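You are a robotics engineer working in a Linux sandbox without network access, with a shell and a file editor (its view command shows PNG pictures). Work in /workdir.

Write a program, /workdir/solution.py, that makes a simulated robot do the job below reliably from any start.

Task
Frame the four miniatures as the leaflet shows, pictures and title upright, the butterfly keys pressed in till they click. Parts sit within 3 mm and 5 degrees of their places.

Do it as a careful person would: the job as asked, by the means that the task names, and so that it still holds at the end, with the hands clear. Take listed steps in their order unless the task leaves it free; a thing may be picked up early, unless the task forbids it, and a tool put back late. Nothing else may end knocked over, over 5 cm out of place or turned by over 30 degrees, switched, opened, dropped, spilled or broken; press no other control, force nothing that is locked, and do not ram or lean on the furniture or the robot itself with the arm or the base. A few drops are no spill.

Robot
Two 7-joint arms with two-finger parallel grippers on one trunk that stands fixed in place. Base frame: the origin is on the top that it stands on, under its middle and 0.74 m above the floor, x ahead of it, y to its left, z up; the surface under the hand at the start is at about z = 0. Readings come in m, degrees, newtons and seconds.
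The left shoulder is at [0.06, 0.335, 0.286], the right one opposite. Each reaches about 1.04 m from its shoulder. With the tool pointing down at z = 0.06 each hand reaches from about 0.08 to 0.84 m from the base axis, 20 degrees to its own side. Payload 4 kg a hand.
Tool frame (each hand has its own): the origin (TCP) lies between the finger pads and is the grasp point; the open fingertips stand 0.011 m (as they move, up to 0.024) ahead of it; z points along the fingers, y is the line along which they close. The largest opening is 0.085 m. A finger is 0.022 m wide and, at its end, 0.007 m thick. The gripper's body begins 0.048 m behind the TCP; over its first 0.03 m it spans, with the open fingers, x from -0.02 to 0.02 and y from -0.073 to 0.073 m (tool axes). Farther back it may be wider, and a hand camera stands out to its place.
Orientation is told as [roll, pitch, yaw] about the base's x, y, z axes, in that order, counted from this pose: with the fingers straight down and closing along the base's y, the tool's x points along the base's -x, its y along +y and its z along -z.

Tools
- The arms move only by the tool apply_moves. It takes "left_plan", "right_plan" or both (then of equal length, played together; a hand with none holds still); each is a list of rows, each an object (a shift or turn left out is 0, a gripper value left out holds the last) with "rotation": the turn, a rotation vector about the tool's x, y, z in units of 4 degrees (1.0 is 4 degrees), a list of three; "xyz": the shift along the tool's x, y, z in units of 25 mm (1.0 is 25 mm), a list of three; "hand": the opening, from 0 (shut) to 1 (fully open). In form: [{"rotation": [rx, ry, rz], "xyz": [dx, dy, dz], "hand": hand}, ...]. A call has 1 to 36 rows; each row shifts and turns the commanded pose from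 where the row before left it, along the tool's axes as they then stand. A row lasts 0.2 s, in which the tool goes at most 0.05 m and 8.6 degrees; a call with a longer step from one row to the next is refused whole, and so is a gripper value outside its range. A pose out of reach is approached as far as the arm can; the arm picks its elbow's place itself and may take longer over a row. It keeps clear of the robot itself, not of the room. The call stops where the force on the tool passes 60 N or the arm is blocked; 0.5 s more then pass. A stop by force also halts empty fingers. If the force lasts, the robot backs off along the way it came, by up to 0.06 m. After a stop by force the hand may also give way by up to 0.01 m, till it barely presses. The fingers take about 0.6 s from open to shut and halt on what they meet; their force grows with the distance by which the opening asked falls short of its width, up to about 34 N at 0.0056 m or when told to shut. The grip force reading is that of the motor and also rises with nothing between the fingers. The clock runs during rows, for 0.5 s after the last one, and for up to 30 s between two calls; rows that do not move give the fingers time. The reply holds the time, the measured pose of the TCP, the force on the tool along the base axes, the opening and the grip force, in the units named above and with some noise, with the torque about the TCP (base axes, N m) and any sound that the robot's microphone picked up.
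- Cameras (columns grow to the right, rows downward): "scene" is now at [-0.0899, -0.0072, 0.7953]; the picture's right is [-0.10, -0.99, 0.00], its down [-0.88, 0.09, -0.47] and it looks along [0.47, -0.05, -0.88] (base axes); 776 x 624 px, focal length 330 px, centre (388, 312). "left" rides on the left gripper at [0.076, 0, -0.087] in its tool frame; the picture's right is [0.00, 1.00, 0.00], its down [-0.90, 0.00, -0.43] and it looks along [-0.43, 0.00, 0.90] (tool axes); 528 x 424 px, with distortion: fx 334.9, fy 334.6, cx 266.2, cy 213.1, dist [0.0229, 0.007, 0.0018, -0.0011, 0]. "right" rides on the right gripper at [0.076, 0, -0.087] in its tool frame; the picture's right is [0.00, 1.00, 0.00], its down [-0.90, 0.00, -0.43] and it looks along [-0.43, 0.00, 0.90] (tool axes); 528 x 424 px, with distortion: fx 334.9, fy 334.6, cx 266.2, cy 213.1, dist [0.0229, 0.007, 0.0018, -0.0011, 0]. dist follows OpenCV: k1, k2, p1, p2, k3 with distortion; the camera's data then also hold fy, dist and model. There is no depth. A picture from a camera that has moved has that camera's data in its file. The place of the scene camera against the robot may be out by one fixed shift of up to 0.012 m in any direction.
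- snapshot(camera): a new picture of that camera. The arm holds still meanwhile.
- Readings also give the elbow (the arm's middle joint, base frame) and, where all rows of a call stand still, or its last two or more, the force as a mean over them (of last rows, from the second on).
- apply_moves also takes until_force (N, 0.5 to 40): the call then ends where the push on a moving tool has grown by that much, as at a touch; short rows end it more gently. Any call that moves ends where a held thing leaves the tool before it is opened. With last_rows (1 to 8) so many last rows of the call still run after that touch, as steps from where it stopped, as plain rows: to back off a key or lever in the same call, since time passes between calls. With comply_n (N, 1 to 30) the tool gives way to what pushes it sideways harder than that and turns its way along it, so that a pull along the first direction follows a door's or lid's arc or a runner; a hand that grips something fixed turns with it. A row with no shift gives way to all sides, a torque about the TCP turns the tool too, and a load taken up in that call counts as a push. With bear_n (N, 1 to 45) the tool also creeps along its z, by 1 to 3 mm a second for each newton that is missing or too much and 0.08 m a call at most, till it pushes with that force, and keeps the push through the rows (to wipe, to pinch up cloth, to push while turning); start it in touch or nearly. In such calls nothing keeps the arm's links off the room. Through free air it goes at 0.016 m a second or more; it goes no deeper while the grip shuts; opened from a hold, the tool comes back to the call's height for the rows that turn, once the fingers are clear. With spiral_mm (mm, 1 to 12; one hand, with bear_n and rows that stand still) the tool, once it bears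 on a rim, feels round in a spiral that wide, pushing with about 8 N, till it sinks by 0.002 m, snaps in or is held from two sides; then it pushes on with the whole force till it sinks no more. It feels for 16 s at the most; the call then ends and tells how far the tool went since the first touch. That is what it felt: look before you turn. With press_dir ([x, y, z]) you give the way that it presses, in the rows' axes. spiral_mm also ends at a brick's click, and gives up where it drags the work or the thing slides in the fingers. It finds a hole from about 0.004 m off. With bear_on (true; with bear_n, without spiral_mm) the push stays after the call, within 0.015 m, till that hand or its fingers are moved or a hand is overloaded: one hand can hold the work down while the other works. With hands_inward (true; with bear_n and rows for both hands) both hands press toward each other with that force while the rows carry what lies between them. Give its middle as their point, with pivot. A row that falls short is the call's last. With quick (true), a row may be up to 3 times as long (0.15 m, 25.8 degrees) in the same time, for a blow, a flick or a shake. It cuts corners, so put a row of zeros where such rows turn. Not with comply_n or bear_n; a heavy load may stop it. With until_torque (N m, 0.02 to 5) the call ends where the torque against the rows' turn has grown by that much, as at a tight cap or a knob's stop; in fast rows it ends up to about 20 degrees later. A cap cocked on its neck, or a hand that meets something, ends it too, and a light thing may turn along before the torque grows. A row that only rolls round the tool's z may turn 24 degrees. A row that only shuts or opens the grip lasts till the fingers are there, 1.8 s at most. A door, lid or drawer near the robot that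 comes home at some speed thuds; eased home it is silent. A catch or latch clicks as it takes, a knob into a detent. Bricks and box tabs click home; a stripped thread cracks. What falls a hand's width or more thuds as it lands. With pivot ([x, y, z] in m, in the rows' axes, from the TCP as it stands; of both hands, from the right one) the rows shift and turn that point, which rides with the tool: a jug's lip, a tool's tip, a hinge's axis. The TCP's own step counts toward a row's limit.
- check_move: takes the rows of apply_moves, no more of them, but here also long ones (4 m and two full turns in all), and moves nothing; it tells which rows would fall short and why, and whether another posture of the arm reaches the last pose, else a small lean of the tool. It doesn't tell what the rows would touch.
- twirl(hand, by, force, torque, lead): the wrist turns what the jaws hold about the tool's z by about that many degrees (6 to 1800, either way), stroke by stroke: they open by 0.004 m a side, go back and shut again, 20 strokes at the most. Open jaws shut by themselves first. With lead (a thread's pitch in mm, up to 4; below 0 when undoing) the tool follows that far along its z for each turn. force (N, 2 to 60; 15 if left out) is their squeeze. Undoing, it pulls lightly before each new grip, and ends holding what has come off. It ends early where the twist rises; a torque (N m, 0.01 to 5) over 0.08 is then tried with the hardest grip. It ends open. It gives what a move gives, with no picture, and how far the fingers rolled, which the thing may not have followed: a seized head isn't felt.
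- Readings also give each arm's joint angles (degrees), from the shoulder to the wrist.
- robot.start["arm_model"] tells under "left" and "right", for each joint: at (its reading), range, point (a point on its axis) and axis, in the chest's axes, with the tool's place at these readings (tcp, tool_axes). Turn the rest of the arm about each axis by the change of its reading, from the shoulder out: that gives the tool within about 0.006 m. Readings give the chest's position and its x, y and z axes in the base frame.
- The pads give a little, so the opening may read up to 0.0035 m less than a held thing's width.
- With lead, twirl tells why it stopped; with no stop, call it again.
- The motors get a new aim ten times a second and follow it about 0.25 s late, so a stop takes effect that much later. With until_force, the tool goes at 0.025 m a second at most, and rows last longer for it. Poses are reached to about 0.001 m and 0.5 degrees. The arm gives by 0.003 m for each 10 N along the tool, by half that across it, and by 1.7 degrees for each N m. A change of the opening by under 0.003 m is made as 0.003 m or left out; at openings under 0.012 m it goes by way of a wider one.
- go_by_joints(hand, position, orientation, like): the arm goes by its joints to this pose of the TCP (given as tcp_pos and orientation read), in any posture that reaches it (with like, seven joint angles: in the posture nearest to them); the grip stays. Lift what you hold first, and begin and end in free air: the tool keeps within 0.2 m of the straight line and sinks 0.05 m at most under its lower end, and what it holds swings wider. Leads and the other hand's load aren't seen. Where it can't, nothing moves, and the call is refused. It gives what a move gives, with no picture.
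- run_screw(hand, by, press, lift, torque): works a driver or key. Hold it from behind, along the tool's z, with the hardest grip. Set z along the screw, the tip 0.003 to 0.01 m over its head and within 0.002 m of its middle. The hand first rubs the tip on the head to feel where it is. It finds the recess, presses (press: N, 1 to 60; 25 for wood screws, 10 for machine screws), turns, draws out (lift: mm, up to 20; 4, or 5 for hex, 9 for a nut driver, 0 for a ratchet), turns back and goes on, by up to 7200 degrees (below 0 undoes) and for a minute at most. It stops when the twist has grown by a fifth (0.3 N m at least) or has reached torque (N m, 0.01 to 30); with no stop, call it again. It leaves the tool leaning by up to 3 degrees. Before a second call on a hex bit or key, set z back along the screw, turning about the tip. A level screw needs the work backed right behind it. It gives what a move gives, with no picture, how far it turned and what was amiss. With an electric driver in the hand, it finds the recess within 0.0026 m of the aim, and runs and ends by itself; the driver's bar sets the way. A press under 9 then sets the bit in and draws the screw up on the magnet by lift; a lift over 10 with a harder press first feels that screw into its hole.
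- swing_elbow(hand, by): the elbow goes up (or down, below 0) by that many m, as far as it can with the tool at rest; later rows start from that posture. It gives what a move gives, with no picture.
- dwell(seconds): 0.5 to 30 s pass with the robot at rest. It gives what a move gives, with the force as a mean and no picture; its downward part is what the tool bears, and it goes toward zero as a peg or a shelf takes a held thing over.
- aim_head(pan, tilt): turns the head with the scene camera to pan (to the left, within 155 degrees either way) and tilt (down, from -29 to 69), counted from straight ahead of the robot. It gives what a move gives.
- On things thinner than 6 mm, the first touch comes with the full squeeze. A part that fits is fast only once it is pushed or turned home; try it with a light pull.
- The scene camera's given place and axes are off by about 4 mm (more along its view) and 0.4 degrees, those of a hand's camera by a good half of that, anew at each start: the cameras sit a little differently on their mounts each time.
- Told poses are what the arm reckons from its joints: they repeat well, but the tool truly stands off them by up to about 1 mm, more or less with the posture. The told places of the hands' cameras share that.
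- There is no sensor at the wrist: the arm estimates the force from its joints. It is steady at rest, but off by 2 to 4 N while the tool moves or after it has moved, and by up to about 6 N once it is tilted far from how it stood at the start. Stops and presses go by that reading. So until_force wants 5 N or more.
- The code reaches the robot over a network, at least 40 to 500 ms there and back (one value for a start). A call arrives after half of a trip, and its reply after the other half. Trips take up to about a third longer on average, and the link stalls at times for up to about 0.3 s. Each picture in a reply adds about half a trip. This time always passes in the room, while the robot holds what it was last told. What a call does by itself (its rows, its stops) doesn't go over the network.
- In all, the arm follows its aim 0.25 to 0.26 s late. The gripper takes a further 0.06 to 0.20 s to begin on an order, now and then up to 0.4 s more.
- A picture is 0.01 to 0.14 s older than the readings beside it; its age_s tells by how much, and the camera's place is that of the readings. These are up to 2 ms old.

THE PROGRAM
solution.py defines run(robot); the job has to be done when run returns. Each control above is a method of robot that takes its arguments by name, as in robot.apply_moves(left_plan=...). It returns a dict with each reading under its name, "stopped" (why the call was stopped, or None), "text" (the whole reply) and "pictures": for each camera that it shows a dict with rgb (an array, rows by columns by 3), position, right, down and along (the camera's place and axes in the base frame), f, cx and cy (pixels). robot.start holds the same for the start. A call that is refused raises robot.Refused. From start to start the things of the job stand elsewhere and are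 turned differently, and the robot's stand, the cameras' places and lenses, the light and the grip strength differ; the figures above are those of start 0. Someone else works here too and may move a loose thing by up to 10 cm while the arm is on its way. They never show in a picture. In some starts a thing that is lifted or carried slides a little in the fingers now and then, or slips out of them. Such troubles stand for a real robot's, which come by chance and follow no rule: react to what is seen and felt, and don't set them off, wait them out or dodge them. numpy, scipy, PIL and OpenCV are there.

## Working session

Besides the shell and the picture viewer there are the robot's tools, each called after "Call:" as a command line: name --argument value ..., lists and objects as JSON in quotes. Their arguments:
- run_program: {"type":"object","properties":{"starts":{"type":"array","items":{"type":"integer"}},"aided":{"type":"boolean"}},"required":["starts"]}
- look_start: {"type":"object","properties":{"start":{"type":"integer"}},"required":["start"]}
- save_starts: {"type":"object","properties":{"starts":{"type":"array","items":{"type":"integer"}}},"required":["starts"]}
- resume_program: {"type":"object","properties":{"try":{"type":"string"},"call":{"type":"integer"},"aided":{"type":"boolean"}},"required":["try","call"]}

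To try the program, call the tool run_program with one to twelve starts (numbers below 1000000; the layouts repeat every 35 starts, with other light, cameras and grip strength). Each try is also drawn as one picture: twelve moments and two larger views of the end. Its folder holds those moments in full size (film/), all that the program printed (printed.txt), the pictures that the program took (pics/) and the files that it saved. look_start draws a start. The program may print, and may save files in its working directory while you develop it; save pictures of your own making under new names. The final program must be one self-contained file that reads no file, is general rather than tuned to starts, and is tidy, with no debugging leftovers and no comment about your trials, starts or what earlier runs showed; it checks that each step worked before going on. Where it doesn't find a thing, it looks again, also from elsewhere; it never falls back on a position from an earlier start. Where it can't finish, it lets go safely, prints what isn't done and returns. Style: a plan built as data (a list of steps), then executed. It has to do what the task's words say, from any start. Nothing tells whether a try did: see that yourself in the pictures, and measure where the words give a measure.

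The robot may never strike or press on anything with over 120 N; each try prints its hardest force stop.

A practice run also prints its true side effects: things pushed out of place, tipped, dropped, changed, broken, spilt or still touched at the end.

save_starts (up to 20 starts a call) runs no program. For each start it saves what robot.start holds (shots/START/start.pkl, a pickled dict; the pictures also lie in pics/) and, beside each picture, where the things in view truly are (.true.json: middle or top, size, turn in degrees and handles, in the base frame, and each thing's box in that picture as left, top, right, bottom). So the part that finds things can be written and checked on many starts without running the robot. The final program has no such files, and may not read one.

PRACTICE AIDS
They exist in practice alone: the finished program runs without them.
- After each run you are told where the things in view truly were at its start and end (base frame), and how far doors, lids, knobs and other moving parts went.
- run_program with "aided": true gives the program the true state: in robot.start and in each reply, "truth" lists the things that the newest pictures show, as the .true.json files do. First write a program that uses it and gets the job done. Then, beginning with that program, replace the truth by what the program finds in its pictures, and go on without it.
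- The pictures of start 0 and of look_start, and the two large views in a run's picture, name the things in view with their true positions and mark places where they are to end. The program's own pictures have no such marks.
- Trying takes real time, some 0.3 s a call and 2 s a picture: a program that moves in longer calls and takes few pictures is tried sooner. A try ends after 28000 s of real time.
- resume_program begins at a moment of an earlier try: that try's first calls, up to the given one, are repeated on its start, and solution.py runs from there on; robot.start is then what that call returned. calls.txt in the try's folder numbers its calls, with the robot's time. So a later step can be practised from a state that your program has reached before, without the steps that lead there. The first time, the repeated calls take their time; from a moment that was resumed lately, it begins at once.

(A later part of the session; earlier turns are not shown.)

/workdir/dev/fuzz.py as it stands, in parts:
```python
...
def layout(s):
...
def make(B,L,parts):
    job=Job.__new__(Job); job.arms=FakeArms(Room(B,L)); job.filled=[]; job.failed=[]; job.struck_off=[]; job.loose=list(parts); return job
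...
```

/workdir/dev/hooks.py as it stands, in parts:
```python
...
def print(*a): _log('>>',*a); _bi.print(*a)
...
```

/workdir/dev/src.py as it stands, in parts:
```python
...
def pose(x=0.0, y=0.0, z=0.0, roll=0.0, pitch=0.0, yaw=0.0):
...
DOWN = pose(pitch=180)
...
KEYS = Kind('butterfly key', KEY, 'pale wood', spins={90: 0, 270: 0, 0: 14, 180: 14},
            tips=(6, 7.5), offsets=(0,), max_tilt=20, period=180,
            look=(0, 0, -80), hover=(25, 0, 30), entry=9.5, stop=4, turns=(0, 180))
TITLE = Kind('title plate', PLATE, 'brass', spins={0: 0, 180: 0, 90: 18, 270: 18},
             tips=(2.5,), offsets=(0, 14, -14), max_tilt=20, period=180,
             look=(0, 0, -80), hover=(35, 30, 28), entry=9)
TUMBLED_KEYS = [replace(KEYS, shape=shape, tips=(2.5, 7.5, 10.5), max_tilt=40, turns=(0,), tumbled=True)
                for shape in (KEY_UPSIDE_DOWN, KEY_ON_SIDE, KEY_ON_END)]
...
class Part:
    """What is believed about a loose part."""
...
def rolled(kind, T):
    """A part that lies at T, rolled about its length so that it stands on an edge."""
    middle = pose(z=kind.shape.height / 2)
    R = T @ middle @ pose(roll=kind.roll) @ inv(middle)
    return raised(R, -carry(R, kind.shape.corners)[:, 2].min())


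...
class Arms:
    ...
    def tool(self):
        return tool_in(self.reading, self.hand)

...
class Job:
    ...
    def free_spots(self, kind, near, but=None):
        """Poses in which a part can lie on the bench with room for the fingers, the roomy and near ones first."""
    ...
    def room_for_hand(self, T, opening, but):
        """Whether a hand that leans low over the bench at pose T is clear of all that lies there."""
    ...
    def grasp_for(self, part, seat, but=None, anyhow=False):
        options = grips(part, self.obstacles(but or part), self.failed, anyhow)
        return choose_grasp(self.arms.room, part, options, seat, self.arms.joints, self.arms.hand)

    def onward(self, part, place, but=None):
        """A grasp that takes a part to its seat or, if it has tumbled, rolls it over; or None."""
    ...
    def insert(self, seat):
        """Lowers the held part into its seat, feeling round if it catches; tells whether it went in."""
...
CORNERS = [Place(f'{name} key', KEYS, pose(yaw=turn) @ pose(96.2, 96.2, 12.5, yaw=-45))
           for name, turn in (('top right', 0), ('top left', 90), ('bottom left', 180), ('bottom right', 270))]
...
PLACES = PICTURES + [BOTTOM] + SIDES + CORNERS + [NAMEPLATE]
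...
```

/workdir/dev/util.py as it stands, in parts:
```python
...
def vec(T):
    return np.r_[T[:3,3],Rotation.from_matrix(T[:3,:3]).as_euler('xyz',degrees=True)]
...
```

```bash
cd /workdir && cat /tmp/track.py; python3 /tmp/track.py 026_start126 key | tail -40 | cut -c1-220; sed -n 935,1130p runs/026_start126/log.txt | grep -v -E 'fit (lying|resting|sits|inspect)' | cut -c1-200
```

```text
import sys; sys.path.insert(0,'/workdir/dev')
from util import *
R=Run(sys.argv[1]); last=None
for n,nm,kw,r in R.log:
    if isinstance(r,dict):
        ts=[(t['centre'],t['yaw'],t['tilt']) for t in r.get('truth',[]) if sys.argv[2] in t['name']]
        if ts and ts!=last: print(n,ts); last=ts
486 [([0.401, -0.164, 0.007], 17.0, 0), ([0.325, 0.09, 0.034], 0.0, 0), ([0.517, 0.091, 0.034], 90.0, 0), ([0.22, -0.089, 0.036], 0.0, 90)]
487 [([0.401, -0.164, 0.007], 17.0, 0), ([0.325, 0.09, 0.034], 0.0, 0), ([0.517, 0.091, 0.034], 90.0, 0), ([0.22, -0.088, 0.006], 0.0, 90)]
497 [([0.401, -0.164, 0.007], 17.0, 0), ([0.325, 0.09, 0.034], 0.0, 0), ([0.517, 0.091, 0.034], 90.0, 0), ([0.221, -0.088, 0.006], 0.0, 90)]
498 [([0.401, -0.164, 0.007], 17.0, 0), ([0.325, 0.09, 0.034], 0.0, 0), ([0.517, 0.091, 0.034], 90.0, 0), ([0.22, -0.088, 0.067], 0.0, 90)]
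499 [([0.401, -0.164, 0.007], 17.0, 0), ([0.325, 0.09, 0.034], 0.0, 0), ([0.517, 0.091, 0.034], 90.0, 0), ([0.22, -0.089, 0.067], -1.0, 90)]
500 [([0.401, -0.164, 0.007], 17.0, 0), ([0.325, 0.09, 0.034], 0.0, 0), ([0.517, 0.091, 0.034], 90.0, 0), ([0.22, -0.09, 0.036], -1.0, 90)]
501 [([0.401, -0.164, 0.007], 17.0, 0), ([0.325, 0.09, 0.034], 0.0, 0), ([0.517, 0.091, 0.034], 90.0, 0), ([0.22, -0.089, 0.006], 0.0, 90)]
511 [([0.401, -0.164, 0.007], 17.0, 0), ([0.325, 0.09, 0.034], 0.0, 0), ([0.517, 0.091, 0.034], 90.0, 0), ([0.219, -0.089, 0.006], 0.0, 90)]
512 [([0.401, -0.164, 0.007], 17.0, 0), ([0.325, 0.09, 0.034], 0.0, 0), ([0.517, 0.091, 0.034], 90.0, 0), ([0.22, -0.089, 0.066], 0.0, 90)]
513 [([0.401, -0.164, 0.007], 17.0, 0), ([0.325, 0.09, 0.034], 0.0, 0), ([0.517, 0.091, 0.034], 90.0, 0), ([0.219, -0.089, 0.066], 0.0, 90)]
514 [([0.401, -0.164, 0.007], 17.0, 0), ([0.325, 0.09, 0.034], 0.0, 0), ([0.517, 0.091, 0.034], 90.0, 0), ([0.219, -0.089, 0.036], 0.0, 90)]
515 [([0.401, -0.164, 0.007], 17.0, 0), ([0.325, 0.09, 0.034], 0.0, 0), ([0.517, 0.091, 0.034], 90.0, 0), ([0.22, -0.089, 0.006], 0.0, 90)]
526 [([0.401, -0.164, 0.007], 17.0, 0), ([0.325, 0.09, 0.034], 0.0, 0), ([0.517, 0.091, 0.034], 90.0, 0), ([0.22, -0.089, 0.067], 0.0, 90)]
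527 [([0.401, -0.164, 0.007], 17.0, 0), ([0.325, 0.09, 0.034], 0.0, 0), ([0.517, 0.091, 0.034], 90.0, 0), ([0.22, -0.09, 0.066], 0.0, 90)]
528 [([0.401, -0.164, 0.007], 17.0, 0), ([0.325, 0.09, 0.034], 0.0, 0), ([0.517, 0.091, 0.034], 90.0, 0), ([0.219, -0.089, 0.036], 0.0, 90)]
529 [([0.401, -0.164, 0.007], 17.0, 0), ([0.325, 0.09, 0.034], 0.0, 0), ([0.517, 0.091, 0.034], 90.0, 0), ([0.22, -0.089, 0.006], 0.0, 90)]
539 [([0.401, -0.164, 0.007], 17.0, 0), ([0.325, 0.09, 0.034], 0.0, 0), ([0.517, 0.091, 0.034], 90.0, 0), ([0.22, -0.089, 0.007], 0.0, 90)]
540 [([0.401, -0.164, 0.007], 17.0, 0), ([0.325, 0.09, 0.034], 0.0, 0), ([0.517, 0.091, 0.034], 90.0, 0), ([0.22, -0.089, 0.067], 0.0, 90)]
541 [([0.401, -0.164, 0.007], 17.0, 0), ([0.325, 0.09, 0.034], 0.0, 0), ([0.517, 0.091, 0.034], 90.0, 0), ([0.22, -0.09, 0.067], 0.0, 90)]
542 [([0.401, -0.164, 0.007], 17.0, 0), ([0.325, 0.09, 0.034], 0.0, 0), ([0.517, 0.091, 0.034], 90.0, 0), ([0.22, -0.089, 0.036], 0.0, 90)]
543 [([0.401, -0.164, 0.007], 17.0, 0), ([0.325, 0.09, 0.034], 0.0, 0), ([0.517, 0.091, 0.034], 90.0, 0), ([0.22, -0.09, 0.006], 0.0, 90)]
554 [([0.401, -0.164, 0.007], 17.0, 0), ([0.325, 0.09, 0.034], 0.0, 0), ([0.517, 0.091, 0.034], 90.0, 0), ([0.22, -0.09, 0.067], 0.0, 90)]
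555 [([0.401, -0.164, 0.007], 17.0, 0), ([0.325, 0.09, 0.034], 0.0, 0), ([0.517, 0.091, 0.034], 90.0, 0), ([0.22, -0.089, 0.067], 0.0, 90)]
556 [([0.401, -0.164, 0.007], 17.0, 0), ([0.325, 0.09, 0.034], 0.0, 0), ([0.517, 0.091, 0.034], 90.0, 0), ([0.219, -0.09, 0.036], 0.0, 90)]
557 [([0.401, -0.164, 0.007], 17.0, 0), ([0.325, 0.09, 0.034], 0.0, 0), ([0.517, 0.091, 0.034], 90.0, 0), ([0.219, -0.089, 0.006], 0.0, 90)]
558 [([0.401, -0.164, 0.007], 17.0, 0), ([0.325, 0.09, 0.034], 0.0, 0), ([0.517, 0.091, 0.034], 90.0, 0), ([0.22, -0.089, 0.006], 0.0, 90)]
567 [([0.401, -0.164, 0.007], 17.0, 0), ([0.325, 0.09, 0.034], 0.0, 0), ([0.517, 0.091, 0.034], 90.0, 0), ([0.219, -0.089, 0.006], 0.0, 90)]
568 [([0.401, -0.164, 0.007], 17.0, 0), ([0.325, 0.09, 0.034], 0.0, 0), ([0.517, 0.091, 0.034], 90.0, 0), ([0.22, -0.089, 0.067], 0.0, 90)]
569 [([0.401, -0.164, 0.007], 17.0, 0), ([0.325, 0.09, 0.034], 0.0, 0), ([0.517, 0.091, 0.034], 90.0, 0), ([0.22, -0.089, 0.066], 1.0, 90)]
570 [([0.401, -0.164, 0.007], 17.0, 0), ([0.325, 0.09, 0.034], 0.0, 0), ([0.517, 0.091, 0.034], 90.0, 0), ([0.22, -0.09, 0.036], 1.0, 90)]
571 [([0.401, -0.164, 0.007], 17.0, 0), ([0.325, 0.09, 0.034], 0.0, 0), ([0.517, 0.091, 0.034], 90.0, 0), ([0.22, -0.089, 0.006], 1.0, 90)]
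581 [([0.401, -0.164, 0.007], 17.0, 0), ([0.325, 0.09, 0.034], 0.0, 0), ([0.517, 0.091, 0.034], 90.0, 0), ([0.22, -0.089, 0.006], 0.0, 90)]
582 [([0.401, -0.164, 0.007], 17.0, 0), ([0.325, 0.09, 0.034], 0.0, 0), ([0.517, 0.091, 0.034], 90.0, 0), ([0.22, -0.089, 0.067], 0.0, 90)]
583 [([0.401, -0.164, 0.007], 17.0, 0), ([0.325, 0.09, 0.034], 0.0, 0), ([0.517, 0.091, 0.034], 90.0, 0), ([0.22, -0.089, 0.067], 1.0, 90)]
584 [([0.401, -0.164, 0.007], 17.0, 0), ([0.325, 0.09, 0.034], 0.0, 0), ([0.517, 0.091, 0.034], 90.0, 0), ([0.22, -0.089, 0.036], 1.0, 90)]
585 [([0.401, -0.164, 0.007], 17.0, 0), ([0.325, 0.09, 0.034], 0.0, 0), ([0.517, 0.091, 0.034], 90.0, 0), ([0.22, -0.089, 0.006], 1.0, 90)]
596 [([0.401, -0.164, 0.007], 17.0, 0), ([0.325, 0.09, 0.034], 0.0, 0), ([0.517, 0.091, 0.034], 90.0, 0), ([0.22, -0.089, 0.067], 1.0, 90)]
597 [([0.401, -0.164, 0.007], 17.0, 0), ([0.325, 0.09, 0.034], 0.0, 0), ([0.517, 0.091, 0.034], 90.0, 0), ([0.22, -0.089, 0.067], 0.0, 90)]
598 [([0.401, -0.164, 0.007], 17.0, 0), ([0.325, 0.09, 0.034], 0.0, 0), ([0.517, 0.091, 0.034], 90.0, 0), ([0.22, -0.09, 0.036], 0.0, 90)]
599 [([0.401, -0.164, 0.007], 17.0, 0), ([0.325, 0.09, 0.034], 0.0, 0), ([0.517, 0.091, 0.034], 90.0, 0), ([0.22, -0.089, 0.006], 0.0, 90)]
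444 apply l  t 876.3 [323.7, 90.7, 136.8] [-0.2, 0.3, 134.7] F [-0.9, 1.2, 1.0] w 85.3 0.0 [11, 26, -42, 117, 25, 45, -23]  
445 snapshot left
446 apply l  t 878.7 [323.6, 90.7, 136.6] [-0.2, 0.3, 134.7] F [-1.0, 1.2, 1.0] w 0.0 30.3 [11, 26, -42, 117, 25, 45, -23]  
447 go_by l  t 880.1 [324.1, 91.5, 86.4] [-0.1, 0.0, 134.7] F [-0.6, 0.1, 0.8] w 0.0 30.3 [16, 32, -36, 120, 31, 37, -28]  
448 apply l {'until_force': 22} t 883.2 [324.2, 90.6, 63.9] [-0.1, 0.0, 134.8] F [-0.7, 1.8, 4.5] w 0.0 29.8 [18, 35, -33, 121, 34, 33, -31] stopped in row 12 (left hand): touch {'heard': 'snap'}
449 apply l  t 884.2 [323.3, 91.3, 85.9] [-0.2, 0.2, 134.7] F [-1.7, 1.7, -1.3] w 0.0 30.7 [16, 32, -36, 120, 31, 37, -28]  
450 apply l  t 886.5 [323.2, 91.2, 85.4] [-0.1, 0.1, 134.8] F [-1.9, 1.9, -1.6] w 85.3 0.0 [16, 32, -36, 120, 31, 37, -28]  
451 go_by l  t 889.0 [204.2, 35.7, 109.6] [-0.2, 0.2, 143.2] F [-0.1, 0.5, -0.2] w 85.3 0.1 [32, 27, -42, 124, 29, 39, -58]  
452 snapshot left
453 apply l  t 890.9 [204.4, 35.1, 57.0] [0.0, -0.4, 143.2] F [-0.5, 1.6, 1.3] w 35.2 0.2 [39, 34, -33, 126, 37, 30, -64]  
454 snapshot left
     fit check_before_grip KEY [204.72, 35.23, -0.0, 0.0, -0.0, 53.33] d [0.06, -0.17, -0.0, 0.0, -0.0, -0.07] sup 0.81 seen 1.00
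455 apply l {'until_force': 8.0} t 894.1 [204.2, 35.0, 29.6] [0.0, -0.3, 143.2] F [-0.1, 2.4, -0.8] w 35.2 0.1 [43, 37, -28, 128, 42, 25, -68]  
456 apply l  t 895.4 [204.3, 35.0, 29.8] [0.0, -0.3, 143.2] F [-0.1, 2.2, -0.4] w 22.0 39.5 [43, 37, -28, 128, 42, 25, -68]  
457 apply l  t 897.1 [204.4, 35.3, 90.4] [0.0, -0.1, 143.2] F [-0.8, 1.2, 0.4] w 22.0 39.8 [34, 30, -39, 125, 32, 36, -60]  
458 go_by l  t 900.4 [279.7, -80.9, 89.9] [0.1, -0.2, -157.5] F [-0.8, 0.9, 0.9] w 0.0 29.5 [41, 41, -32, 99, 27, 48, -108] stopped (left hand): the held thing left the tool; the commanded pose is now
>> fit the bottom left key: the butterfly key slipped out of the fingers
459 apply l  t 902.2 [279.2, -80.6, 89.7] [0.1, -0.2, -157.5] F [-0.9, -1.2, 0.4] w 85.3 0.0 [41, 41, -32, 99, 27, 48, -108]  
460 go_by l  t 903.9 [232.7, -13.8, 124.7] [0.2, 9.9, -179.8] F [-1.0, 2.3, -0.8] w 85.3 0.0 [41, 29, -41, 117, 41, 46, -108]  
461 snapshot left
462 apply l  t 905.4 [232.6, -64.6, 124.1] [0.0, 9.7, -179.7] F [0.1, 2.3, -0.2] w 85.3 0.1 [46, 34, -39, 108, 41, 51, -108]  
463 snapshot left
464 go_by l  t 911.7 [258.6, -76.4, 106.1] [0.0, 0.2, -145.2] F [-1.3, -0.1, 0.9] w 85.3 0.1 [42, 38, -34, 101, 27, 49, -123]  
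465 snapshot left
466 apply l  t 914.8 [258.7, -75.3, 52.3] [-0.2, 0.1, -145.7] F [-1.4, 1.9, 0.2] w 34.8 0.0 [45, 43, -29, 104, 30, 42, -125]  
467 snapshot left
     fit check_before_grip KEY [258.89, -76.09, 0.01, 0.0, 0.0, 124.74] d [-0.42, 0.31, 0.0, -0.0, 0.0, 0.35] sup 0.52 seen 1.00
     fit check_before_grip KEY_UPSIDE_DOWN [257.92, -75.9, 0.01, 0.0, 0.0, 125.88] d [0.28, 1.0, -0.0, -0.0, 0.0, 1.49] sup 0.38 seen 1.00
     fit check_before_grip KEY_ON_SIDE [259.58, -75.61, 0.01, 0.0, 0.0, 125.08] d [-0.42, -0.53, 0.01, 0.0, 0.0, 0.69] sup 0.86 seen 1.00
     fit check_before_grip KEY_ON_END [256.85, -72.83, 0.01, 0.0, 0.0, 126.92] d [3.42, 0.15, 0.0, -0.0, 0.0, 2.52] sup 0.14 seen 1.00
468 apply l {'until_force': 8.0} t 918.0 [259.7, -75.4, 26.2] [-0.1, 0.1, -145.2] F [-4.3, 1.6, 1.1] w 34.8 0.2 [46, 46, -27, 104, 32, 38, -126]  
469 apply l  t 919.8 [259.7, -75.3, 26.2] [-0.1, 0.1, -144.7] F [-3.7, 1.3, 0.4] w 22.0 39.9 [46, 46, -27, 104, 32, 38, -127]  
470 apply l  t 921.5 [259.4, -75.6, 86.9] [-0.1, 0.1, -144.7] F [-0.8, 1.8, 0.8] w 22.0 39.7 [44, 39, -30, 102, 27, 46, -123]  
471 go_by l  t 928.5 [219.9, -90.0, 86.5] [-0.1, 0.1, 90.2] F [-1.6, 1.8, 0.4] w 22.0 40.4 [48, 39, -32, 103, 28, 46, -4]  
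472 apply l  t 929.4 [220.3, -89.9, 55.9] [-0.1, 0.1, 90.2] F [-1.3, 2.6, 0.7] w 22.0 39.9 [50, 42, -29, 104, 30, 41, -6]  
473 apply l {'until_force': 6} t 932.8 [219.9, -90.3, 25.8] [-0.1, 0.1, 90.2] F [-1.9, 0.7, -0.2] w 22.0 40.1 [52, 45, -27, 105, 32, 37, -8] stopped in row 13 (left hand): touch 
474 apply l  t 934.1 [219.9, -90.4, 25.7] [0.0, 0.1, 90.2] F [-1.8, 0.6, -0.1] w 26.7 0.1 [52, 45, -27, 105, 32, 37, -8]  
475 apply l  t 935.6 [219.3, -89.3, 61.1] [-0.1, 0.1, 90.3] F [-2.1, 2.0, -0.5] w 26.7 0.0 [50, 42, -29, 104, 29, 42, -6]  
476 apply l  t 937.2 [219.6, -90.1, 86.2] [-0.1, 0.1, 90.3] F [-0.2, 2.4, -0.2] w 26.7 0.0 [49, 39, -31, 103, 27, 45, -4]  
477 apply l  t 938.7 [219.4, -89.9, 85.4] [0.0, 0.1, 89.8] F [-2.7, 1.5, 0.4] w 85.3 0.0 [48, 39, -31, 103, 28, 45, -4]  
478 go_by l  t 939.8 [220.1, -90.6, 106.9] [-0.1, 0.2, 89.8] F [-0.8, 2.2, 0.6] w 85.3 0.0 [48, 37, -32, 102, 26, 48, -2]  
479 snapshot left
480 apply l  t 942.8 [220.4, -89.9, 52.7] [0.0, 0.0, 89.8] F [-0.4, 1.1, 0.5] w 34.8 0.1 [50, 43, -29, 104, 30, 41, -5]  
481 snapshot left
     fit check_before_grip KEY [219.99, -89.35, 0.01, 0.0, 0.0, -0.36] d [-0.2, 0.28, 0.0, -0.0, 0.0, -0.01] sup 0.56 seen 1.00
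     fit check_before_grip KEY_UPSIDE_DOWN [219.25, -88.66, 0.0, 0.0, 0.0, -0.36] d [-0.95, 0.97, -0.0, 0.0, 0.0, -0.01] sup 0.38 seen 1.00
     fit check_before_grip KEY_ON_SIDE [219.97, -90.32, 0.01, 0.0, 0.0, 0.21] d [-0.22, -0.68, 0.01, 0.0, 0.0, 0.56] sup 0.80 seen 1.00
     fit check_before_grip KEY_ON_END [224.11, -89.77, 0.0, 0.0, 0.0, -0.52] d [3.91, -0.11, -0.0, -0.0, 0.0, -0.17] sup 0.12 seen 1.00
482 apply l {'until_force': 8.0} t 946.0 [219.9, -90.3, 26.3] [0.1, 0.0, 90.3] F [-1.8, 0.7, 1.4] w 34.8 0.1 [52, 45, -26, 105, 31, 37, -7]  
483 apply l  t 947.5 [219.9, -90.3, 26.4] [0.0, 0.1, 90.3] F [-1.8, 0.6, 1.4] w 22.0 39.5 [52, 45, -26, 105, 31, 37, -7]  
484 apply l  t 949.2 [219.5, -90.0, 86.4] [0.1, 0.0, 90.3] F [-1.0, 2.2, -0.1] w 22.0 40.0 [49, 39, -31, 103, 27, 46, -3]  
485 go_by l  t 950.2 [219.5, -90.3, 86.4] [0.0, 0.0, 90.3] F [-1.1, 2.2, 0.0] w 22.0 39.9 [49, 39, -31, 103, 27, 46, -3]  
486 apply l  t 951.1 [219.7, -89.9, 56.2] [0.0, 0.2, 89.8] F [0.0, 1.2, 0.2] w 22.0 39.9 [50, 42, -29, 104, 29, 41, -5]  
487 apply l {'until_force': 6} t 954.4 [219.7, -89.2, 26.5] [0.0, 0.1, 89.8] F [-1.7, 3.5, 1.4] w 22.0 39.5 [52, 45, -26, 105, 31, 37, -6] stopped in row 13 (left hand): touch 
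488 apply l  t 955.8 [219.8, -89.4, 26.4] [0.0, 0.1, 89.8] F [-1.6, 3.1, 0.9] w 26.7 0.1 [52, 45, -26, 105, 31, 37, -6]  
489 apply l  t 957.1 [219.8, -89.7, 62.1] [0.0, 0.2, 89.9] F [-0.8, 0.8, 1.0] w 26.7 0.0 [50, 41, -29, 104, 29, 42, -4]  
490 apply l  t 958.7 [219.9, -90.2, 85.4] [0.0, 0.3, 89.8] F [-0.1, 0.1, -0.7] w 26.7 0.1 [49, 39, -30, 103, 27, 45, -3]  
491 apply l  t 960.5 [219.8, -89.9, 84.9] [0.0, 0.2, 89.8] F [-0.5, -0.5, -0.6] w 85.3 0.1 [49, 39, -30, 103, 27, 45, -3]  
492 go_by l  t 961.5 [219.7, -89.2, 105.7] [0.0, 0.2, 89.8] F [-1.2, 0.9, -0.9] w 85.3 0.0 [48, 37, -32, 102, 25, 48, -2]  
493 snapshot left
494 apply l  t 965.2 [219.7, -88.8, 52.2] [0.1, -0.1, 89.9] F [-0.1, 1.0, 1.0] w 35.5 0.0 [51, 42, -28, 104, 29, 41, -5]  
495 snapshot left
     fit check_before_grip KEY [220.0, -88.13, 0.0, 0.0, -0.0, 0.36] d [-0.11, 0.91, -0.0, 0.0, 0.0, 0.39] sup 0.58 seen 1.00
     fit check_before_grip KEY_UPSIDE_DOWN [219.34, -87.4, 0.0, 0.0, -0.0, -0.03] d [-0.78, 1.64, -0.0, 0.0, 0.0, 0.0] sup 0.39 seen 1.00
     fit check_before_grip KEY_ON_SIDE [220.0, -88.99, 0.01, 0.0, -0.0, 0.32] d [-0.12, 0.06, 0.0, 0.0, -0.0, 0.35] sup 0.83 seen 1.00
     fit check_before_grip KEY_ON_END [219.98, -91.76, 0.0, 0.0, -0.0, 15.16] d [-0.14, -2.71, 0.0, 0.0, -0.0, 15.19] sup 0.10 seen 1.00
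496 apply l {'until_force': 8.0} t 968.4 [220.5, -88.7, 25.9] [0.1, -0.1, 90.4] F [-1.2, 0.4, 1.7] w 35.5 0.1 [52, 45, -26, 105, 30, 37, -6]  
497 apply l  t 969.9 [220.6, -88.8, 26.2] [0.1, -0.1, 90.4] F [-1.1, 0.4, 1.6] w 22.0 40.1 [52, 45, -26, 105, 31, 37, -6]  
498 apply l  t 971.6 [220.1, -89.0, 86.7] [0.1, 0.0, 90.4] F [-0.8, 2.0, 1.1] w 22.0 39.4 [49, 39, -30, 103, 26, 45, -3]  
499 go_by l  t 972.6 [219.9, -89.6, 86.6] [0.1, -0.1, 89.9] F [-0.9, 1.7, -0.3] w 22.0 39.9 [48, 39, -31, 103, 27, 46, -3]  
500 apply l  t 973.5 [219.9, -89.9, 56.0] [0.1, 0.0, 89.9] F [0.0, -0.7, -1.1] w 22.0 39.7 [50, 42, -29, 104, 29, 42, -5]  
501 apply l {'until_force': 6} t 976.8 [219.8, -89.3, 25.9] [0.1, -0.1, 89.9] F [-2.1, 1.5, 1.0] w 22.0 40.2 [52, 45, -26, 105, 31, 37, -7] stopped in row 13 (left hand): touch 
502 apply l  t 978.2 [219.9, -89.3, 25.8] [0.1, -0.1, 89.9] F [-1.8, 1.1, 0.4] w 26.7 0.0 [52, 45, -26, 105, 31, 37, -7]  
503 apply l  t 979.7 [219.6, -89.8, 61.1] [0.1, -0.1, 89.9] F [-0.9, 1.5, -1.0] w 26.7 0.0 [50, 42, -29, 104, 29, 42, -4]  
504 apply l  t 981.2 [219.9, -89.5, 85.1] [0.1, -0.1, 89.9] F [-2.5, 0.6, 0.7] w 26.7 0.0 [49, 39, -31, 103, 27, 46, -3]  
505 apply l  t 983.0 [219.9, -89.5, 85.1] [0.1, -0.1, 89.9] F [-2.4, 0.6, 0.8] w 85.3 0.0 [49, 39, -31, 103, 27, 46, -3]  
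506 go_by l  t 984.1 [219.8, -90.1, 106.7] [0.1, 0.0, 89.9] F [0.0, 1.4, 0.6] w 85.3 0.1 [48, 37, -32, 102, 25, 48, -2]  
507 snapshot left
508 apply l  t 987.2 [219.1, -90.0, 52.6] [0.1, -0.1, 89.9] F [-1.0, 1.6, -0.2] w 34.8 0.1 [50, 42, -28, 104, 29, 41, -5]  
509 snapshot left
     fit check_before_grip KEY [219.65, -88.99, 0.01, 0.0, 0.0, -1.06] d [-0.24, 0.36, 0.0, 0.0, 0.0, -0.67] sup 0.57 seen 1.00
     fit check_before_grip KEY_UPSIDE_DOWN [218.95, -88.24, 0.0, 0.0, 0.0, -1.1] d [-0.95, 1.1, -0.0, 0.0, 0.0, -0.7] sup 0.38 seen 1.00
     fit check_before_grip KEY_ON_SIDE [219.65, -89.8, 0.01, 0.0, -0.0, -0.09] d [-0.24, -0.45, 0.01, 0.0, -0.0, 0.3] sup 0.80 seen 1.00
     fit check_before_grip KEY_ON_END [221.97, -91.78, 0.0, 0.0, -0.0, 3.19] d [2.09, -2.42, -0.0, 0.0, -0.0, 3.58] sup 0.09 seen 1.00
510 apply l {'until_force': 8.0} t 990.3 [219.2, -90.1, 26.6] [0.1, -0.1, 89.9] F [-0.9, 2.2, 2.0] w 34.8 0.2 [52, 45, -26, 105, 31, 37, -6]  
511 apply l  t 991.9 [219.3, -90.2, 26.9] [0.1, 0.0, 89.9] F [-0.9, 2.1, 2.3] w 22.0 39.9 [52, 45, -26, 105, 31, 37, -6]  
512 apply l  t 993.7 [219.4, -89.7, 86.9] [0.1, 0.0, 89.9] F [-0.1, 1.8, 1.9] w 22.0 40.2 [49, 39, -30, 103, 26, 46, -3]  
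513 go_by l  t 994.6 [219.3, -89.8, 86.6] [0.1, 0.0, 89.9] F [0.0, 1.9, 1.8] w 22.0 39.2 [49, 39, -30, 103, 26, 46, -3]  
514 apply l  t 995.6 [218.9, -90.0, 57.1] [0.1, -0.1, 89.9] F [-1.7, 2.3, -0.9] w 22.0 39.7 [50, 42, -28, 104, 28, 41, -4]  
515 apply l {'until_force': 6} t 998.8 [219.7, -90.3, 26.9] [0.1, 0.0, 89.9] F [-0.3, 0.3, 0.7] w 22.0 39.8 [52, 45, -26, 105, 31, 37, -6] stopped in row 12 (left hand): touch 
516 apply l  t 1000.2 [219.7, -90.2, 26.8] [0.1, -0.1, 89.9] F [-0.2, 0.4, 0.1] w 26.7 0.1 [52, 45, -26, 105, 31, 37, -6]  
517 apply l  t 1001.5 [220.3, -89.8, 62.0] [0.1, 0.0, 89.9] F [-0.5, 1.4, 1.8] w 26.7 0.0 [50, 41, -28, 104, 28, 42, -4]  
518 apply l  t 1003.0 [220.1, -90.4, 85.1] [0.1, 0.0, 89.9] F [0.4, 1.7, 0.7] w 26.7 0.1 [49, 39, -30, 103, 26, 45, -2]  
519 apply l  t 1004.8 [220.0, -90.4, 85.1] [0.1, 0.0, 89.9] F [0.2, 1.8, 0.8] w 85.3 0.0 [49, 39, -30, 103, 26, 45, -2]  
520 go_by l  t 1005.9 [219.8, -89.9, 106.0] [0.1, 0.0, 89.9] F [-1.2, 2.2, -0.2] w 85.3 0.1 [48, 37, -31, 102, 25, 48, -1]  
521 snapshot left
522 apply l  t 1009.8 [219.7, -89.3, 52.4] [0.2, 0.2, 90.0] F [-2.0, 1.3, -0.8] w 35.5 0.3 [50, 42, -29, 104, 30, 41, -5]  
523 snapshot left
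     fit check_before_grip KEY [219.62, -88.78, 0.0, 0.0, -0.0, -0.16] d [0.09, 0.83, -0.0, -0.0, -0.0, -0.04] sup 0.58 seen 1.00
     fit check_before_grip KEY_UPSIDE_DOWN [220.27, -88.07, 0.01, 0.0, -0.0, 1.12] d [0.73, 1.54, 0.0, -0.0, -0.0, 1.24] sup 0.40 seen 1.00
     fit check_before_grip KEY_ON_SIDE [219.61, -89.73, 0.01, 0.0, 0.0, -0.17] d [0.08, -0.12, 0.0, 0.0, 0.0, -0.05] sup 0.83 seen 1.00
     fit check_before_grip KEY_ON_END [216.51, -91.68, 0.0, 0.0, 0.0, -12.8] d [-3.02, -2.08, 0.0, 0.0, 0.0, -12.68] sup 0.15 seen 1.00
524 apply l {'until_force': 8.0} t 1013.0 [219.7, -89.3, 26.3] [0.2, 0.2, 89.9] F [-1.2, 0.9, 0.8] w 35.5 0.1 [51, 45, -26, 105, 31, 37, -7]  
525 apply l  t 1014.5 [219.6, -89.3, 26.2] [0.2, 0.2, 90.0] F [-1.2, 1.0, 0.9] w 22.0 40.2 [51, 45, -26, 105, 31, 37, -7]  
526 apply l  t 1016.2 [220.0, -89.5, 86.6] [0.1, -0.2, 89.9] F [-0.9, 1.4, 0.5] w 22.0 39.9 [49, 39, -31, 102, 27, 46, -3]  
527 go_by l  t 1017.2 [219.8, -89.7, 86.4] [0.1, 0.4, 89.9] F [0.0, 1.3, 0.7] w 22.0 39.7 [48, 39, -31, 103, 27, 45, -3]  
528 apply l  t 1018.1 [219.0, -89.3, 55.9] [0.2, 0.3, 89.9] F [0.4, 0.5, 0.6] w 22.0 39.8 [50, 42, -29, 104, 29, 41, -5]  
529 apply l {'until_force': 6} t 1021.4 [220.0, -89.3, 26.1] [0.1, 0.3, 89.9] F [-0.4, 1.1, 1.8] w 22.0 39.5 [52, 45, -26, 105, 31, 37, -6] stopped in row 12 (left hand): touch 
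530 apply l  t 1022.7 [220.0, -89.3, 26.1] [0.2, 0.3, 89.9] F [-0.4, 1.0, 1.3] w 26.7 0.1 [52, 45, -26, 105, 31, 37, -6]  
```

```bash
cd /workdir && cat dev/fuzz.py; cat dev/smoke.py | head -40
```

```text
"""Planner only: walks through the whole job on the true layouts, with one part moved."""
import sys; sys.path.insert(0,'/workdir/dev')
from util import *
import random
FIXED={9:((345,-70,-90),(-3,306,-6)),11:((345,-270,-90),(-24,315,2)),24:((345,-270,-90),(18,312,-6))}
def layout(s):
    T=truth(s); b=[t for t in T if 'frame back' in t['name']]; l=[t for t in T if 'leaflet' in t['name']]
    if b:
        B=pose(b[0]['centre'][0]*1000,b[0]['centre'][1]*1000,15,yaw=b[0]['yaw']); L=pose(l[0]['centre'][0]*1000,l[0]['centre'][1]*1000,yaw=l[0]['yaw'])@pose(0,-84)
    else:
        (x,y,a),(u,v,w)=FIXED[s]; B=pose(x,y,15,yaw=a); L=raised(B,-15)@pose(u,v,yaw=w)@pose(0,-84)
    parts=[Part(kind_of(t),tpose(t)@np.eye(4),pinned=('pinned' in t['name']) if 'mould' in t['name'] else None) for t in T if kind_of(t)]
    for p in parts: p.pose[2,3]=0
    if s==20: parts.append(Part(KEYS,pose(167,-402,yaw=-2)))
    return B,L,parts
class FakeArms:
    def __init__(s,room):
        s.room=room; s.joints={h:room.parked[h][1] for h in HANDS}; s.at={h:room.parked[h][0] for h in HANDS}; s.hand=None; room.mind(s.joints); s.log=[]
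    def use(s,h):
        if h!=s.hand and s.hand: s.travel(*s.room.parked[s.hand],hand_balls(85),'park')
        s.hand=h
    def jump(s,T):
        qs=[q for q in (joints_for(s.hand,T,w) for w in range(-60,81,5)) if q is not None]
        if not qs: raise Trouble('straight move out of reach')
        s.joints[s.hand]=min(qs,key=lambda q:abs(q-s.joints[s.hand]).sum()); s.at[s.hand]=T
    def travel(s,goal,joints,balls,what):
        if joints is None: joints=s.room.posture(s.hand,[goal],balls)[1]
        if joints is None: raise Trouble('out of reach: '+what)
        T=s.at[s.hand]; miss=SAFE_HEIGHT+6-(moved_balls(T,balls)@(0,0,1,-1)).min()
        if miss>3: s.jump(raised(T,miss))
        t=time.time(); r=s.room.route(s.hand,(s.at[s.hand],s.joints[s.hand]),(goal,joints),balls); s.log.append((len(r or []),time.time()-t))
        if not r:
            s.bad=(s.hand,s.at[s.hand],s.joints[s.hand],goal,joints,balls); raise Trouble('no way: '+what)
        s.at[s.hand],s.joints[s.hand]=goal,joints
def make(B,L,parts):
    job=Job.__new__(Job); job.arms=FakeArms(Room(B,L)); job.filled=[]; job.failed=[]; job.struck_off=[]; job.loose=list(parts); return job
def do(job,place,part=None,notes=None):
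    a=job.arms
    for _ in range(4):
        part=part or job.select(place); g=job.plan_grasp(part,place); k=part.kind
        if g is None: raise Trouble('no grasp')
        a.use(g.hand); grip=part.pose@g.tool
        a.travel(grip@pose(*k.look),g.joints,hand_balls(85),'look'); a.jump(grip); job.loose.remove(part)
        balls=np.vstack([hand_balls(g.width),load_balls(k,g.tool)])
        if notes is not None and (g.stopover is not None or g.cost>25): notes.append(f'{place.name}:{g.hand[0]}{g.cost:.0f}'+'*'*(g.stopover is not None))
        if g.stopover is None: break
        above=raised(g.stopover@g.tool,SAFE_HEIGHT+6); q=a.room.posture(a.hand,[above,g.stopover@g.tool],balls)[1]
        if q is None: raise Trouble('stopover unreachable')
        a.travel(above,q,balls,'stopover'); a.jump(g.stopover@g.tool); part=Part(k,g.stopover,part.pinned); job.loose.append(part)
    else: raise Trouble('endless stopovers')
    seat=a.room.board@place.seat@pose(yaw=g.turn); poses=seating_poses(k,seat,g.tool); hover=poses[0]
    a.travel(hover,a.room.posture(a.hand,poses,hand_balls(g.opening))[1],balls,'hover'); a.jump(seat@g.tool); a.jump(seat@g.tool@pose(*k.look))
    job.filled.append(place)
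def free(B,L,parts,part,T):
    rim=carry(T,part.kind.shape.points); b=carry(inv(B),rim)
    if b[:,1].max()>430 or b[:,1].min()<-400: return False
    obs=[(JIG_BASE,raised(B,-15)),(Prism(rectangle(420,193),1,50),L@pose(0,84)),(Prism(rectangle(100,220),1,50),B@pose(-555,20)),(Prism(rectangle(150,210),1,50),B@pose(555,10))]+[(p.kind.shape,p.pose) for p in parts if p is not part]
    if any(o.depth(carry(inv(P),rim)).max()>-3 for o,P in obs): return False
    if any(part.kind.shape.depth(carry(inv(T),carry(P,o.points))).max()>-3 for o,P in obs[4:]): return False
    return all(np.linalg.norm(rim[:,:2]-c,axis=1).min()>60 for c in((0,0),(60,330),(60,-330)))
if __name__=='__main__':
    mode=sys.argv[1]; starts=[int(x) for x in sys.argv[2:]] or range(32)
    for s in starts:
        B,L,parts=layout(s); t=time.time()
        if mode=='whole':
            job=make(B,L,parts); notes=[]
            for place in PLACES:
                if not job.candidates(place): job.filled.append(place); continue
                try: do(job,place,notes=notes)
                except Trouble as e: notes.append(f'!!{place.name}: {e}'); job.filled.append(place)
            lg=np.array(job.arms.log); print(s,'legs',np.bincount(lg[:,0].astype(int)),'route %.1fs'%lg[:,1].max(),'%.0fs'%(time.time()-t),notes,flush=True)
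        else:
            rng=random.Random(s); n=0; bad=[]
            for i in range(len(parts)):
                for rep in range(3):
                    B,L,parts=layout(s); part=parts[i]
                    for _ in range(30):
                        r,a=rng.uniform(50,100),rng.uniform(0,360); T=pose(r*math.cos(math.radians(a)),r*math.sin(math.radians(a)))@part.pose@pose(yaw=rng.uniform(-40,40))
                        if free(B,L,parts,part,T): break
                    else: continue
                    part.pose=T; place=rng.choice([p for p in PLACES if p.kind is part.kind and part.pinned in(None,p.pinned)])
                    job=make(B,L,parts); job.filled=PLACES[:PLACES.index(place)]; n+=1
                    for f in job.filled:
                        c=[p for p in job.candidates(f) if p is not part]
                        if c: job.loose.remove(c[0])
                    try: do(job,place,part)
                    except Trouble as e: bad.append((part.kind.name,vec(T)[[0,1,5]].round().tolist(),'board',vec(inv(B)@T)[[0,1]].round().tolist(),str(e)))
            print(s,n,'%.0fs'%(time.time()-t),bad,flush=True)
import sys; sys.path.insert(0,'/workdir'); sys.path.insert(0,'/workdir/dev')
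import pickle,numpy as np, solution as Z, util
rows=pickle.load(open('/tmp/held.pkl','rb'))
if hasattr(Z,'_LOG'): Z._LOG.append((1,'x',{},{}))
for name,kind in(('MOULDING',Z.MOULDINGS),('PLATE',Z.TITLE),('KEY',Z.KEYS),('MINIATURE',Z.MINIATURES['red'])):
    r=[r for r in rows if r['name']==name][0]
    v=Z.View(util.loadpic(r['file']),r['cam']); Z.held_pose(v,kind,r['expected'],r['tool'])
    Z.spot([v,v],Z.WAYS_TO_LIE.get(kind.name,[kind]),r['expected'][:2,3],30,[],[(Z.BOARD,Z.pose(345,-70))])
if hasattr(Z,'_LOG'): pickle.dumps(Z._SEEN); print(len(Z._SEEN),{f['who'] for f in Z._SEEN}); print(Z._TXT[0])
# undefined names
import ast,builtins,symtable
src=open('/workdir/solution.py').read()
def walk(t):
    for s in t.get_symbols():
        if s.is_global() and s.is_referenced() and not hasattr(Z,s.get_name()) and not hasattr(builtins,s.get_name()): print('UNDEFINED',s.get_name(),t.get_name())
    for c in t.get_children(): walk(c)
walk(symtable.symtable(src,'s','exec'))
# the planner for tumbled parts
job=Z.Job.__new__(Z.Job); B=Z.pose(345,-70,15,yaw=-90)
room=Z.Room(B,Z.pose(600,-70,yaw=-90)); PJ={h:room.parked[h][1] for h in Z.HANDS}; room.mind(PJ)
job.arms=type('A',(),dict(room=room,joints=PJ,hand=None))()
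job.filled=Z.PLACES[:8]; job.failed=[]; job.struck_off=[]
import time
for place in (Z.CORNERS[0],Z.NAMEPLATE):
    for k in Z.WAYS_TO_LIE[place.kind.name][1:]:
        for T in (Z.pose(190,-126,yaw=75),Z.pose(420,200,yaw=10)):
            p=Z.Part(k,T); job.loose=[p]; t=time.time(); g=job.plan_grasp(p,place)
            print(k.name,k.shape.height,g.hand,'cost %.0f'%g.cost,util.vec(g.stopover).round(),'%.1fs'%(time.time()-t))
job.filled=Z.PLACES[:4]
others=[Z.Part(Z.MOULDINGS,Z.pose(x,y,yaw=a)) for x,y,a in((391,207,25),(346,-422,22),(335,305,0))]+[Z.Part(Z.TITLE,Z.pose(397,-289,yaw=-115))]+[Z.Part(Z.KEYS,Z.pose(x,y)) for x,y in((322,99),(244,95),(117,179),(403,111))]
for k in Z.TUMBLED_MOULDINGS:
    for T in (Z.pose(616,-432,yaw=-132),Z.pose(616,-432,yaw=48),Z.pose(345,-70,27,yaw=30)):
        p=Z.Part(k,T); job.loose=others+[p]; t=time.time()
        try:
            g=job.plan_grasp(p,Z.BOTTOM)
            print(k.name,k.shape.height,g.hand,'cost %.0f'%g.cost,util.vec(g.stopover).round(),'%.1fs'%(time.time()-t),'bench %.1f'%Z.hand_overlap(g.stopover@g.tool,g.width,g.width+5,[]),(Z.moved_balls(g.stopover@g.tool,Z.hand_balls(g.width+5))@(0,0,1,-1)).round()[:8])
        except Z.Trouble as e: print(e,'%.1fs'%(time.time()-t))
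```

```bash
cd /workdir && cat > /tmp/r126.py <<'E'
import sys; sys.path.insert(0,'/workdir/dev')
from fuzz import *
B,L,parts=layout(21)
job=make(B,L,[Part(KEYS,pose(401,-164,yaw=62)),Part(TITLE,pose(624,166,yaw=81))]); job.filled=PLACES[:10]; job.arms.hand='left'
for T in (pose(259.6,-75.6,yaw=125),pose(220,-90,yaw=0),pose(220,-90,yaw=180)):
    p=Part(TUMBLED_KEYS[1],T); job.loose=job.loose[:2]+[p]; t=time.time()
    g=job.onward(p,CORNERS[2]); print(g and (g.hand,g.cost,vec(g.stopover),vec(g.tool@DOWN)),time.time()-t)
    for T in itertools.islice(job.free_spots(p.kind,p.pose[:2,3],p),40):
        R=rolled(p.kind,T); g=job.grasp_for(p,R)
        if g and job.room_for_hand(R@g.tool,g.opening,p): print('    ',vec(T)[[0,1,5]],g.hand,round(g.cost,1),vec(g.tool@DOWN)[3:])
E
python3 /tmp/r126.py
```

```text
('left', np.float64(21.96527173046819), array([220.  , -39.17,   6.01,  70.  ,   0.  ,   0.  ]), array([  0.  ,   8.09,  28.49,   0.  , -20.  , -90.  ])) 0.37711453437805176
     [220. -45.   0.] left 22.0 [  0. -20. -90.]
     [ 220. -135.  -90.] left 20.9 [  0. -20. -90.]
     [180. -90.  90.] left 15.1 [  0. -20. -90.]
     [180. -45.  90.] left 15.3 [  0. -20. -90.]
     [220.   0.   0.] left 20.4 [  0. -20. -90.]
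     [ 180. -135.   90.] left 15.1 [  0. -20. -90.]
     [ 180. -135.  -90.] left 19.3 [  0. -20. -90.]
     [ 260. -180.  -90.] left 17.7 [  0. -20. -90.]
     [180.   0.   0.] left 21.8 [  0. -20. -90.]
     [180.   0.  90.] left 15.9 [  0. -20. -90.]
     [ 220. -180.  180.] left 22.1 [  0. -20. -90.]
     [ 220. -180.  -90.] left 17.9 [  0. -20. -90.]
('right', np.float64(22.268540401825696), array([ 220.  ,  -95.83,    6.01,   70.  ,    0.  , -180.  ]), array([  0.  ,   8.09,  28.49,   0.  , -20.  , -90.  ])) 0.19501066207885742
     [220. -90. 180.] right 22.3 [  0. -20. -90.]
     [180. -90.  90.] left 16.8 [  0. -20. -90.]
     [180. -90. 180.] right 22.3 [  0. -20. -90.]
     [180. -90. -90.] right 32.0 [  0. -20. -90.]
     [ 220. -135.  180.] right 22.1 [  0. -20. -90.]
     [ 220. -135.  -90.] left 23.8 [  0. -20. -90.]
     [220. -45.   0.] left 24.9 [  0. -20. -90.]
     [220. -45. 180.] right 22.4 [  0. -20. -90.]
     [220. -45. -90.] right 30.4 [ 0. 40. 90.]
     [ 180. -135.   90.] left 16.8 [  0. -20. -90.]
     [ 180. -135.  180.] right 20.5 [  0. -20. -90.]
     [ 180. -135.  -90.] left 22.3 [  0. -20. -90.]
     [180. -45.  90.] left 17.0 [  0. -20. -90.]
     [180. -45. 180.] right 22.9 [  0. -20. -90.]
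     [ 220. -180.  180.] right 20.7 [  0. -20. -90.]
     [ 220. -180.  -90.] left 20.8 [  0. -20. -90.]
     [220.   0.   0.] left 23.3 [  0. -20. -90.]
     [220.   0. 180.] right 23.0 [  0. -20. -90.]
     [ 180. -180.   90.] left 16.8 [  0. -20. -90.]
     [ 180. -180.  180.] right 20.1 [  0. -20. -90.]
     [ 180. -180.  -90.] left 21.1 [  0. -20. -90.]
     [180.   0.   0.] left 24.7 [  0. -20. -90.]
     [180.   0.  90.] left 17.5 [  0. -20. -90.]
     [180.   0. 180.] right 23.1 [ 0. 40. 90.]
('left', np.float64(15.432196442151836), array([174.17, -90.  ,   6.01,  70.  ,   0.  ,  90.  ]), array([  0.  ,   8.09,  28.49,   0.  , -20.  , -90.  ])) 0.33435916900634766
     [180. -90.  90.] left 15.4 [  0. -20. -90.]
     [ 220. -135.  -90.] left 20.5 [  0. -20. -90.]
     [220. -45.   0.] left 21.6 [  0. -20. -90.]
     [ 180. -135.   90.] left 15.4 [  0. -20. -90.]
     [ 180. -135.  -90.] left 19.0 [  0. -20. -90.]
     [180. -45.  90.] left 15.7 [  0. -20. -90.]
     [ 220. -180.  180.] left 21.9 [  0. -20. -90.]
     [ 220. -180.  -90.] left 17.5 [  0. -20. -90.]
     [220.   0.   0.] left 20.1 [  0. -20. -90.]
     [ 180. -180.   90.] left 15.4 [  0. -20. -90.]
     [ 180. -180.  -90.] left 17.8 [  0. -20. -90.]
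     [180.   0.   0.] left 21.5 [  0. -20. -90.]
     [180.   0.  90.] left 16.2 [  0. -20. -90.]
```

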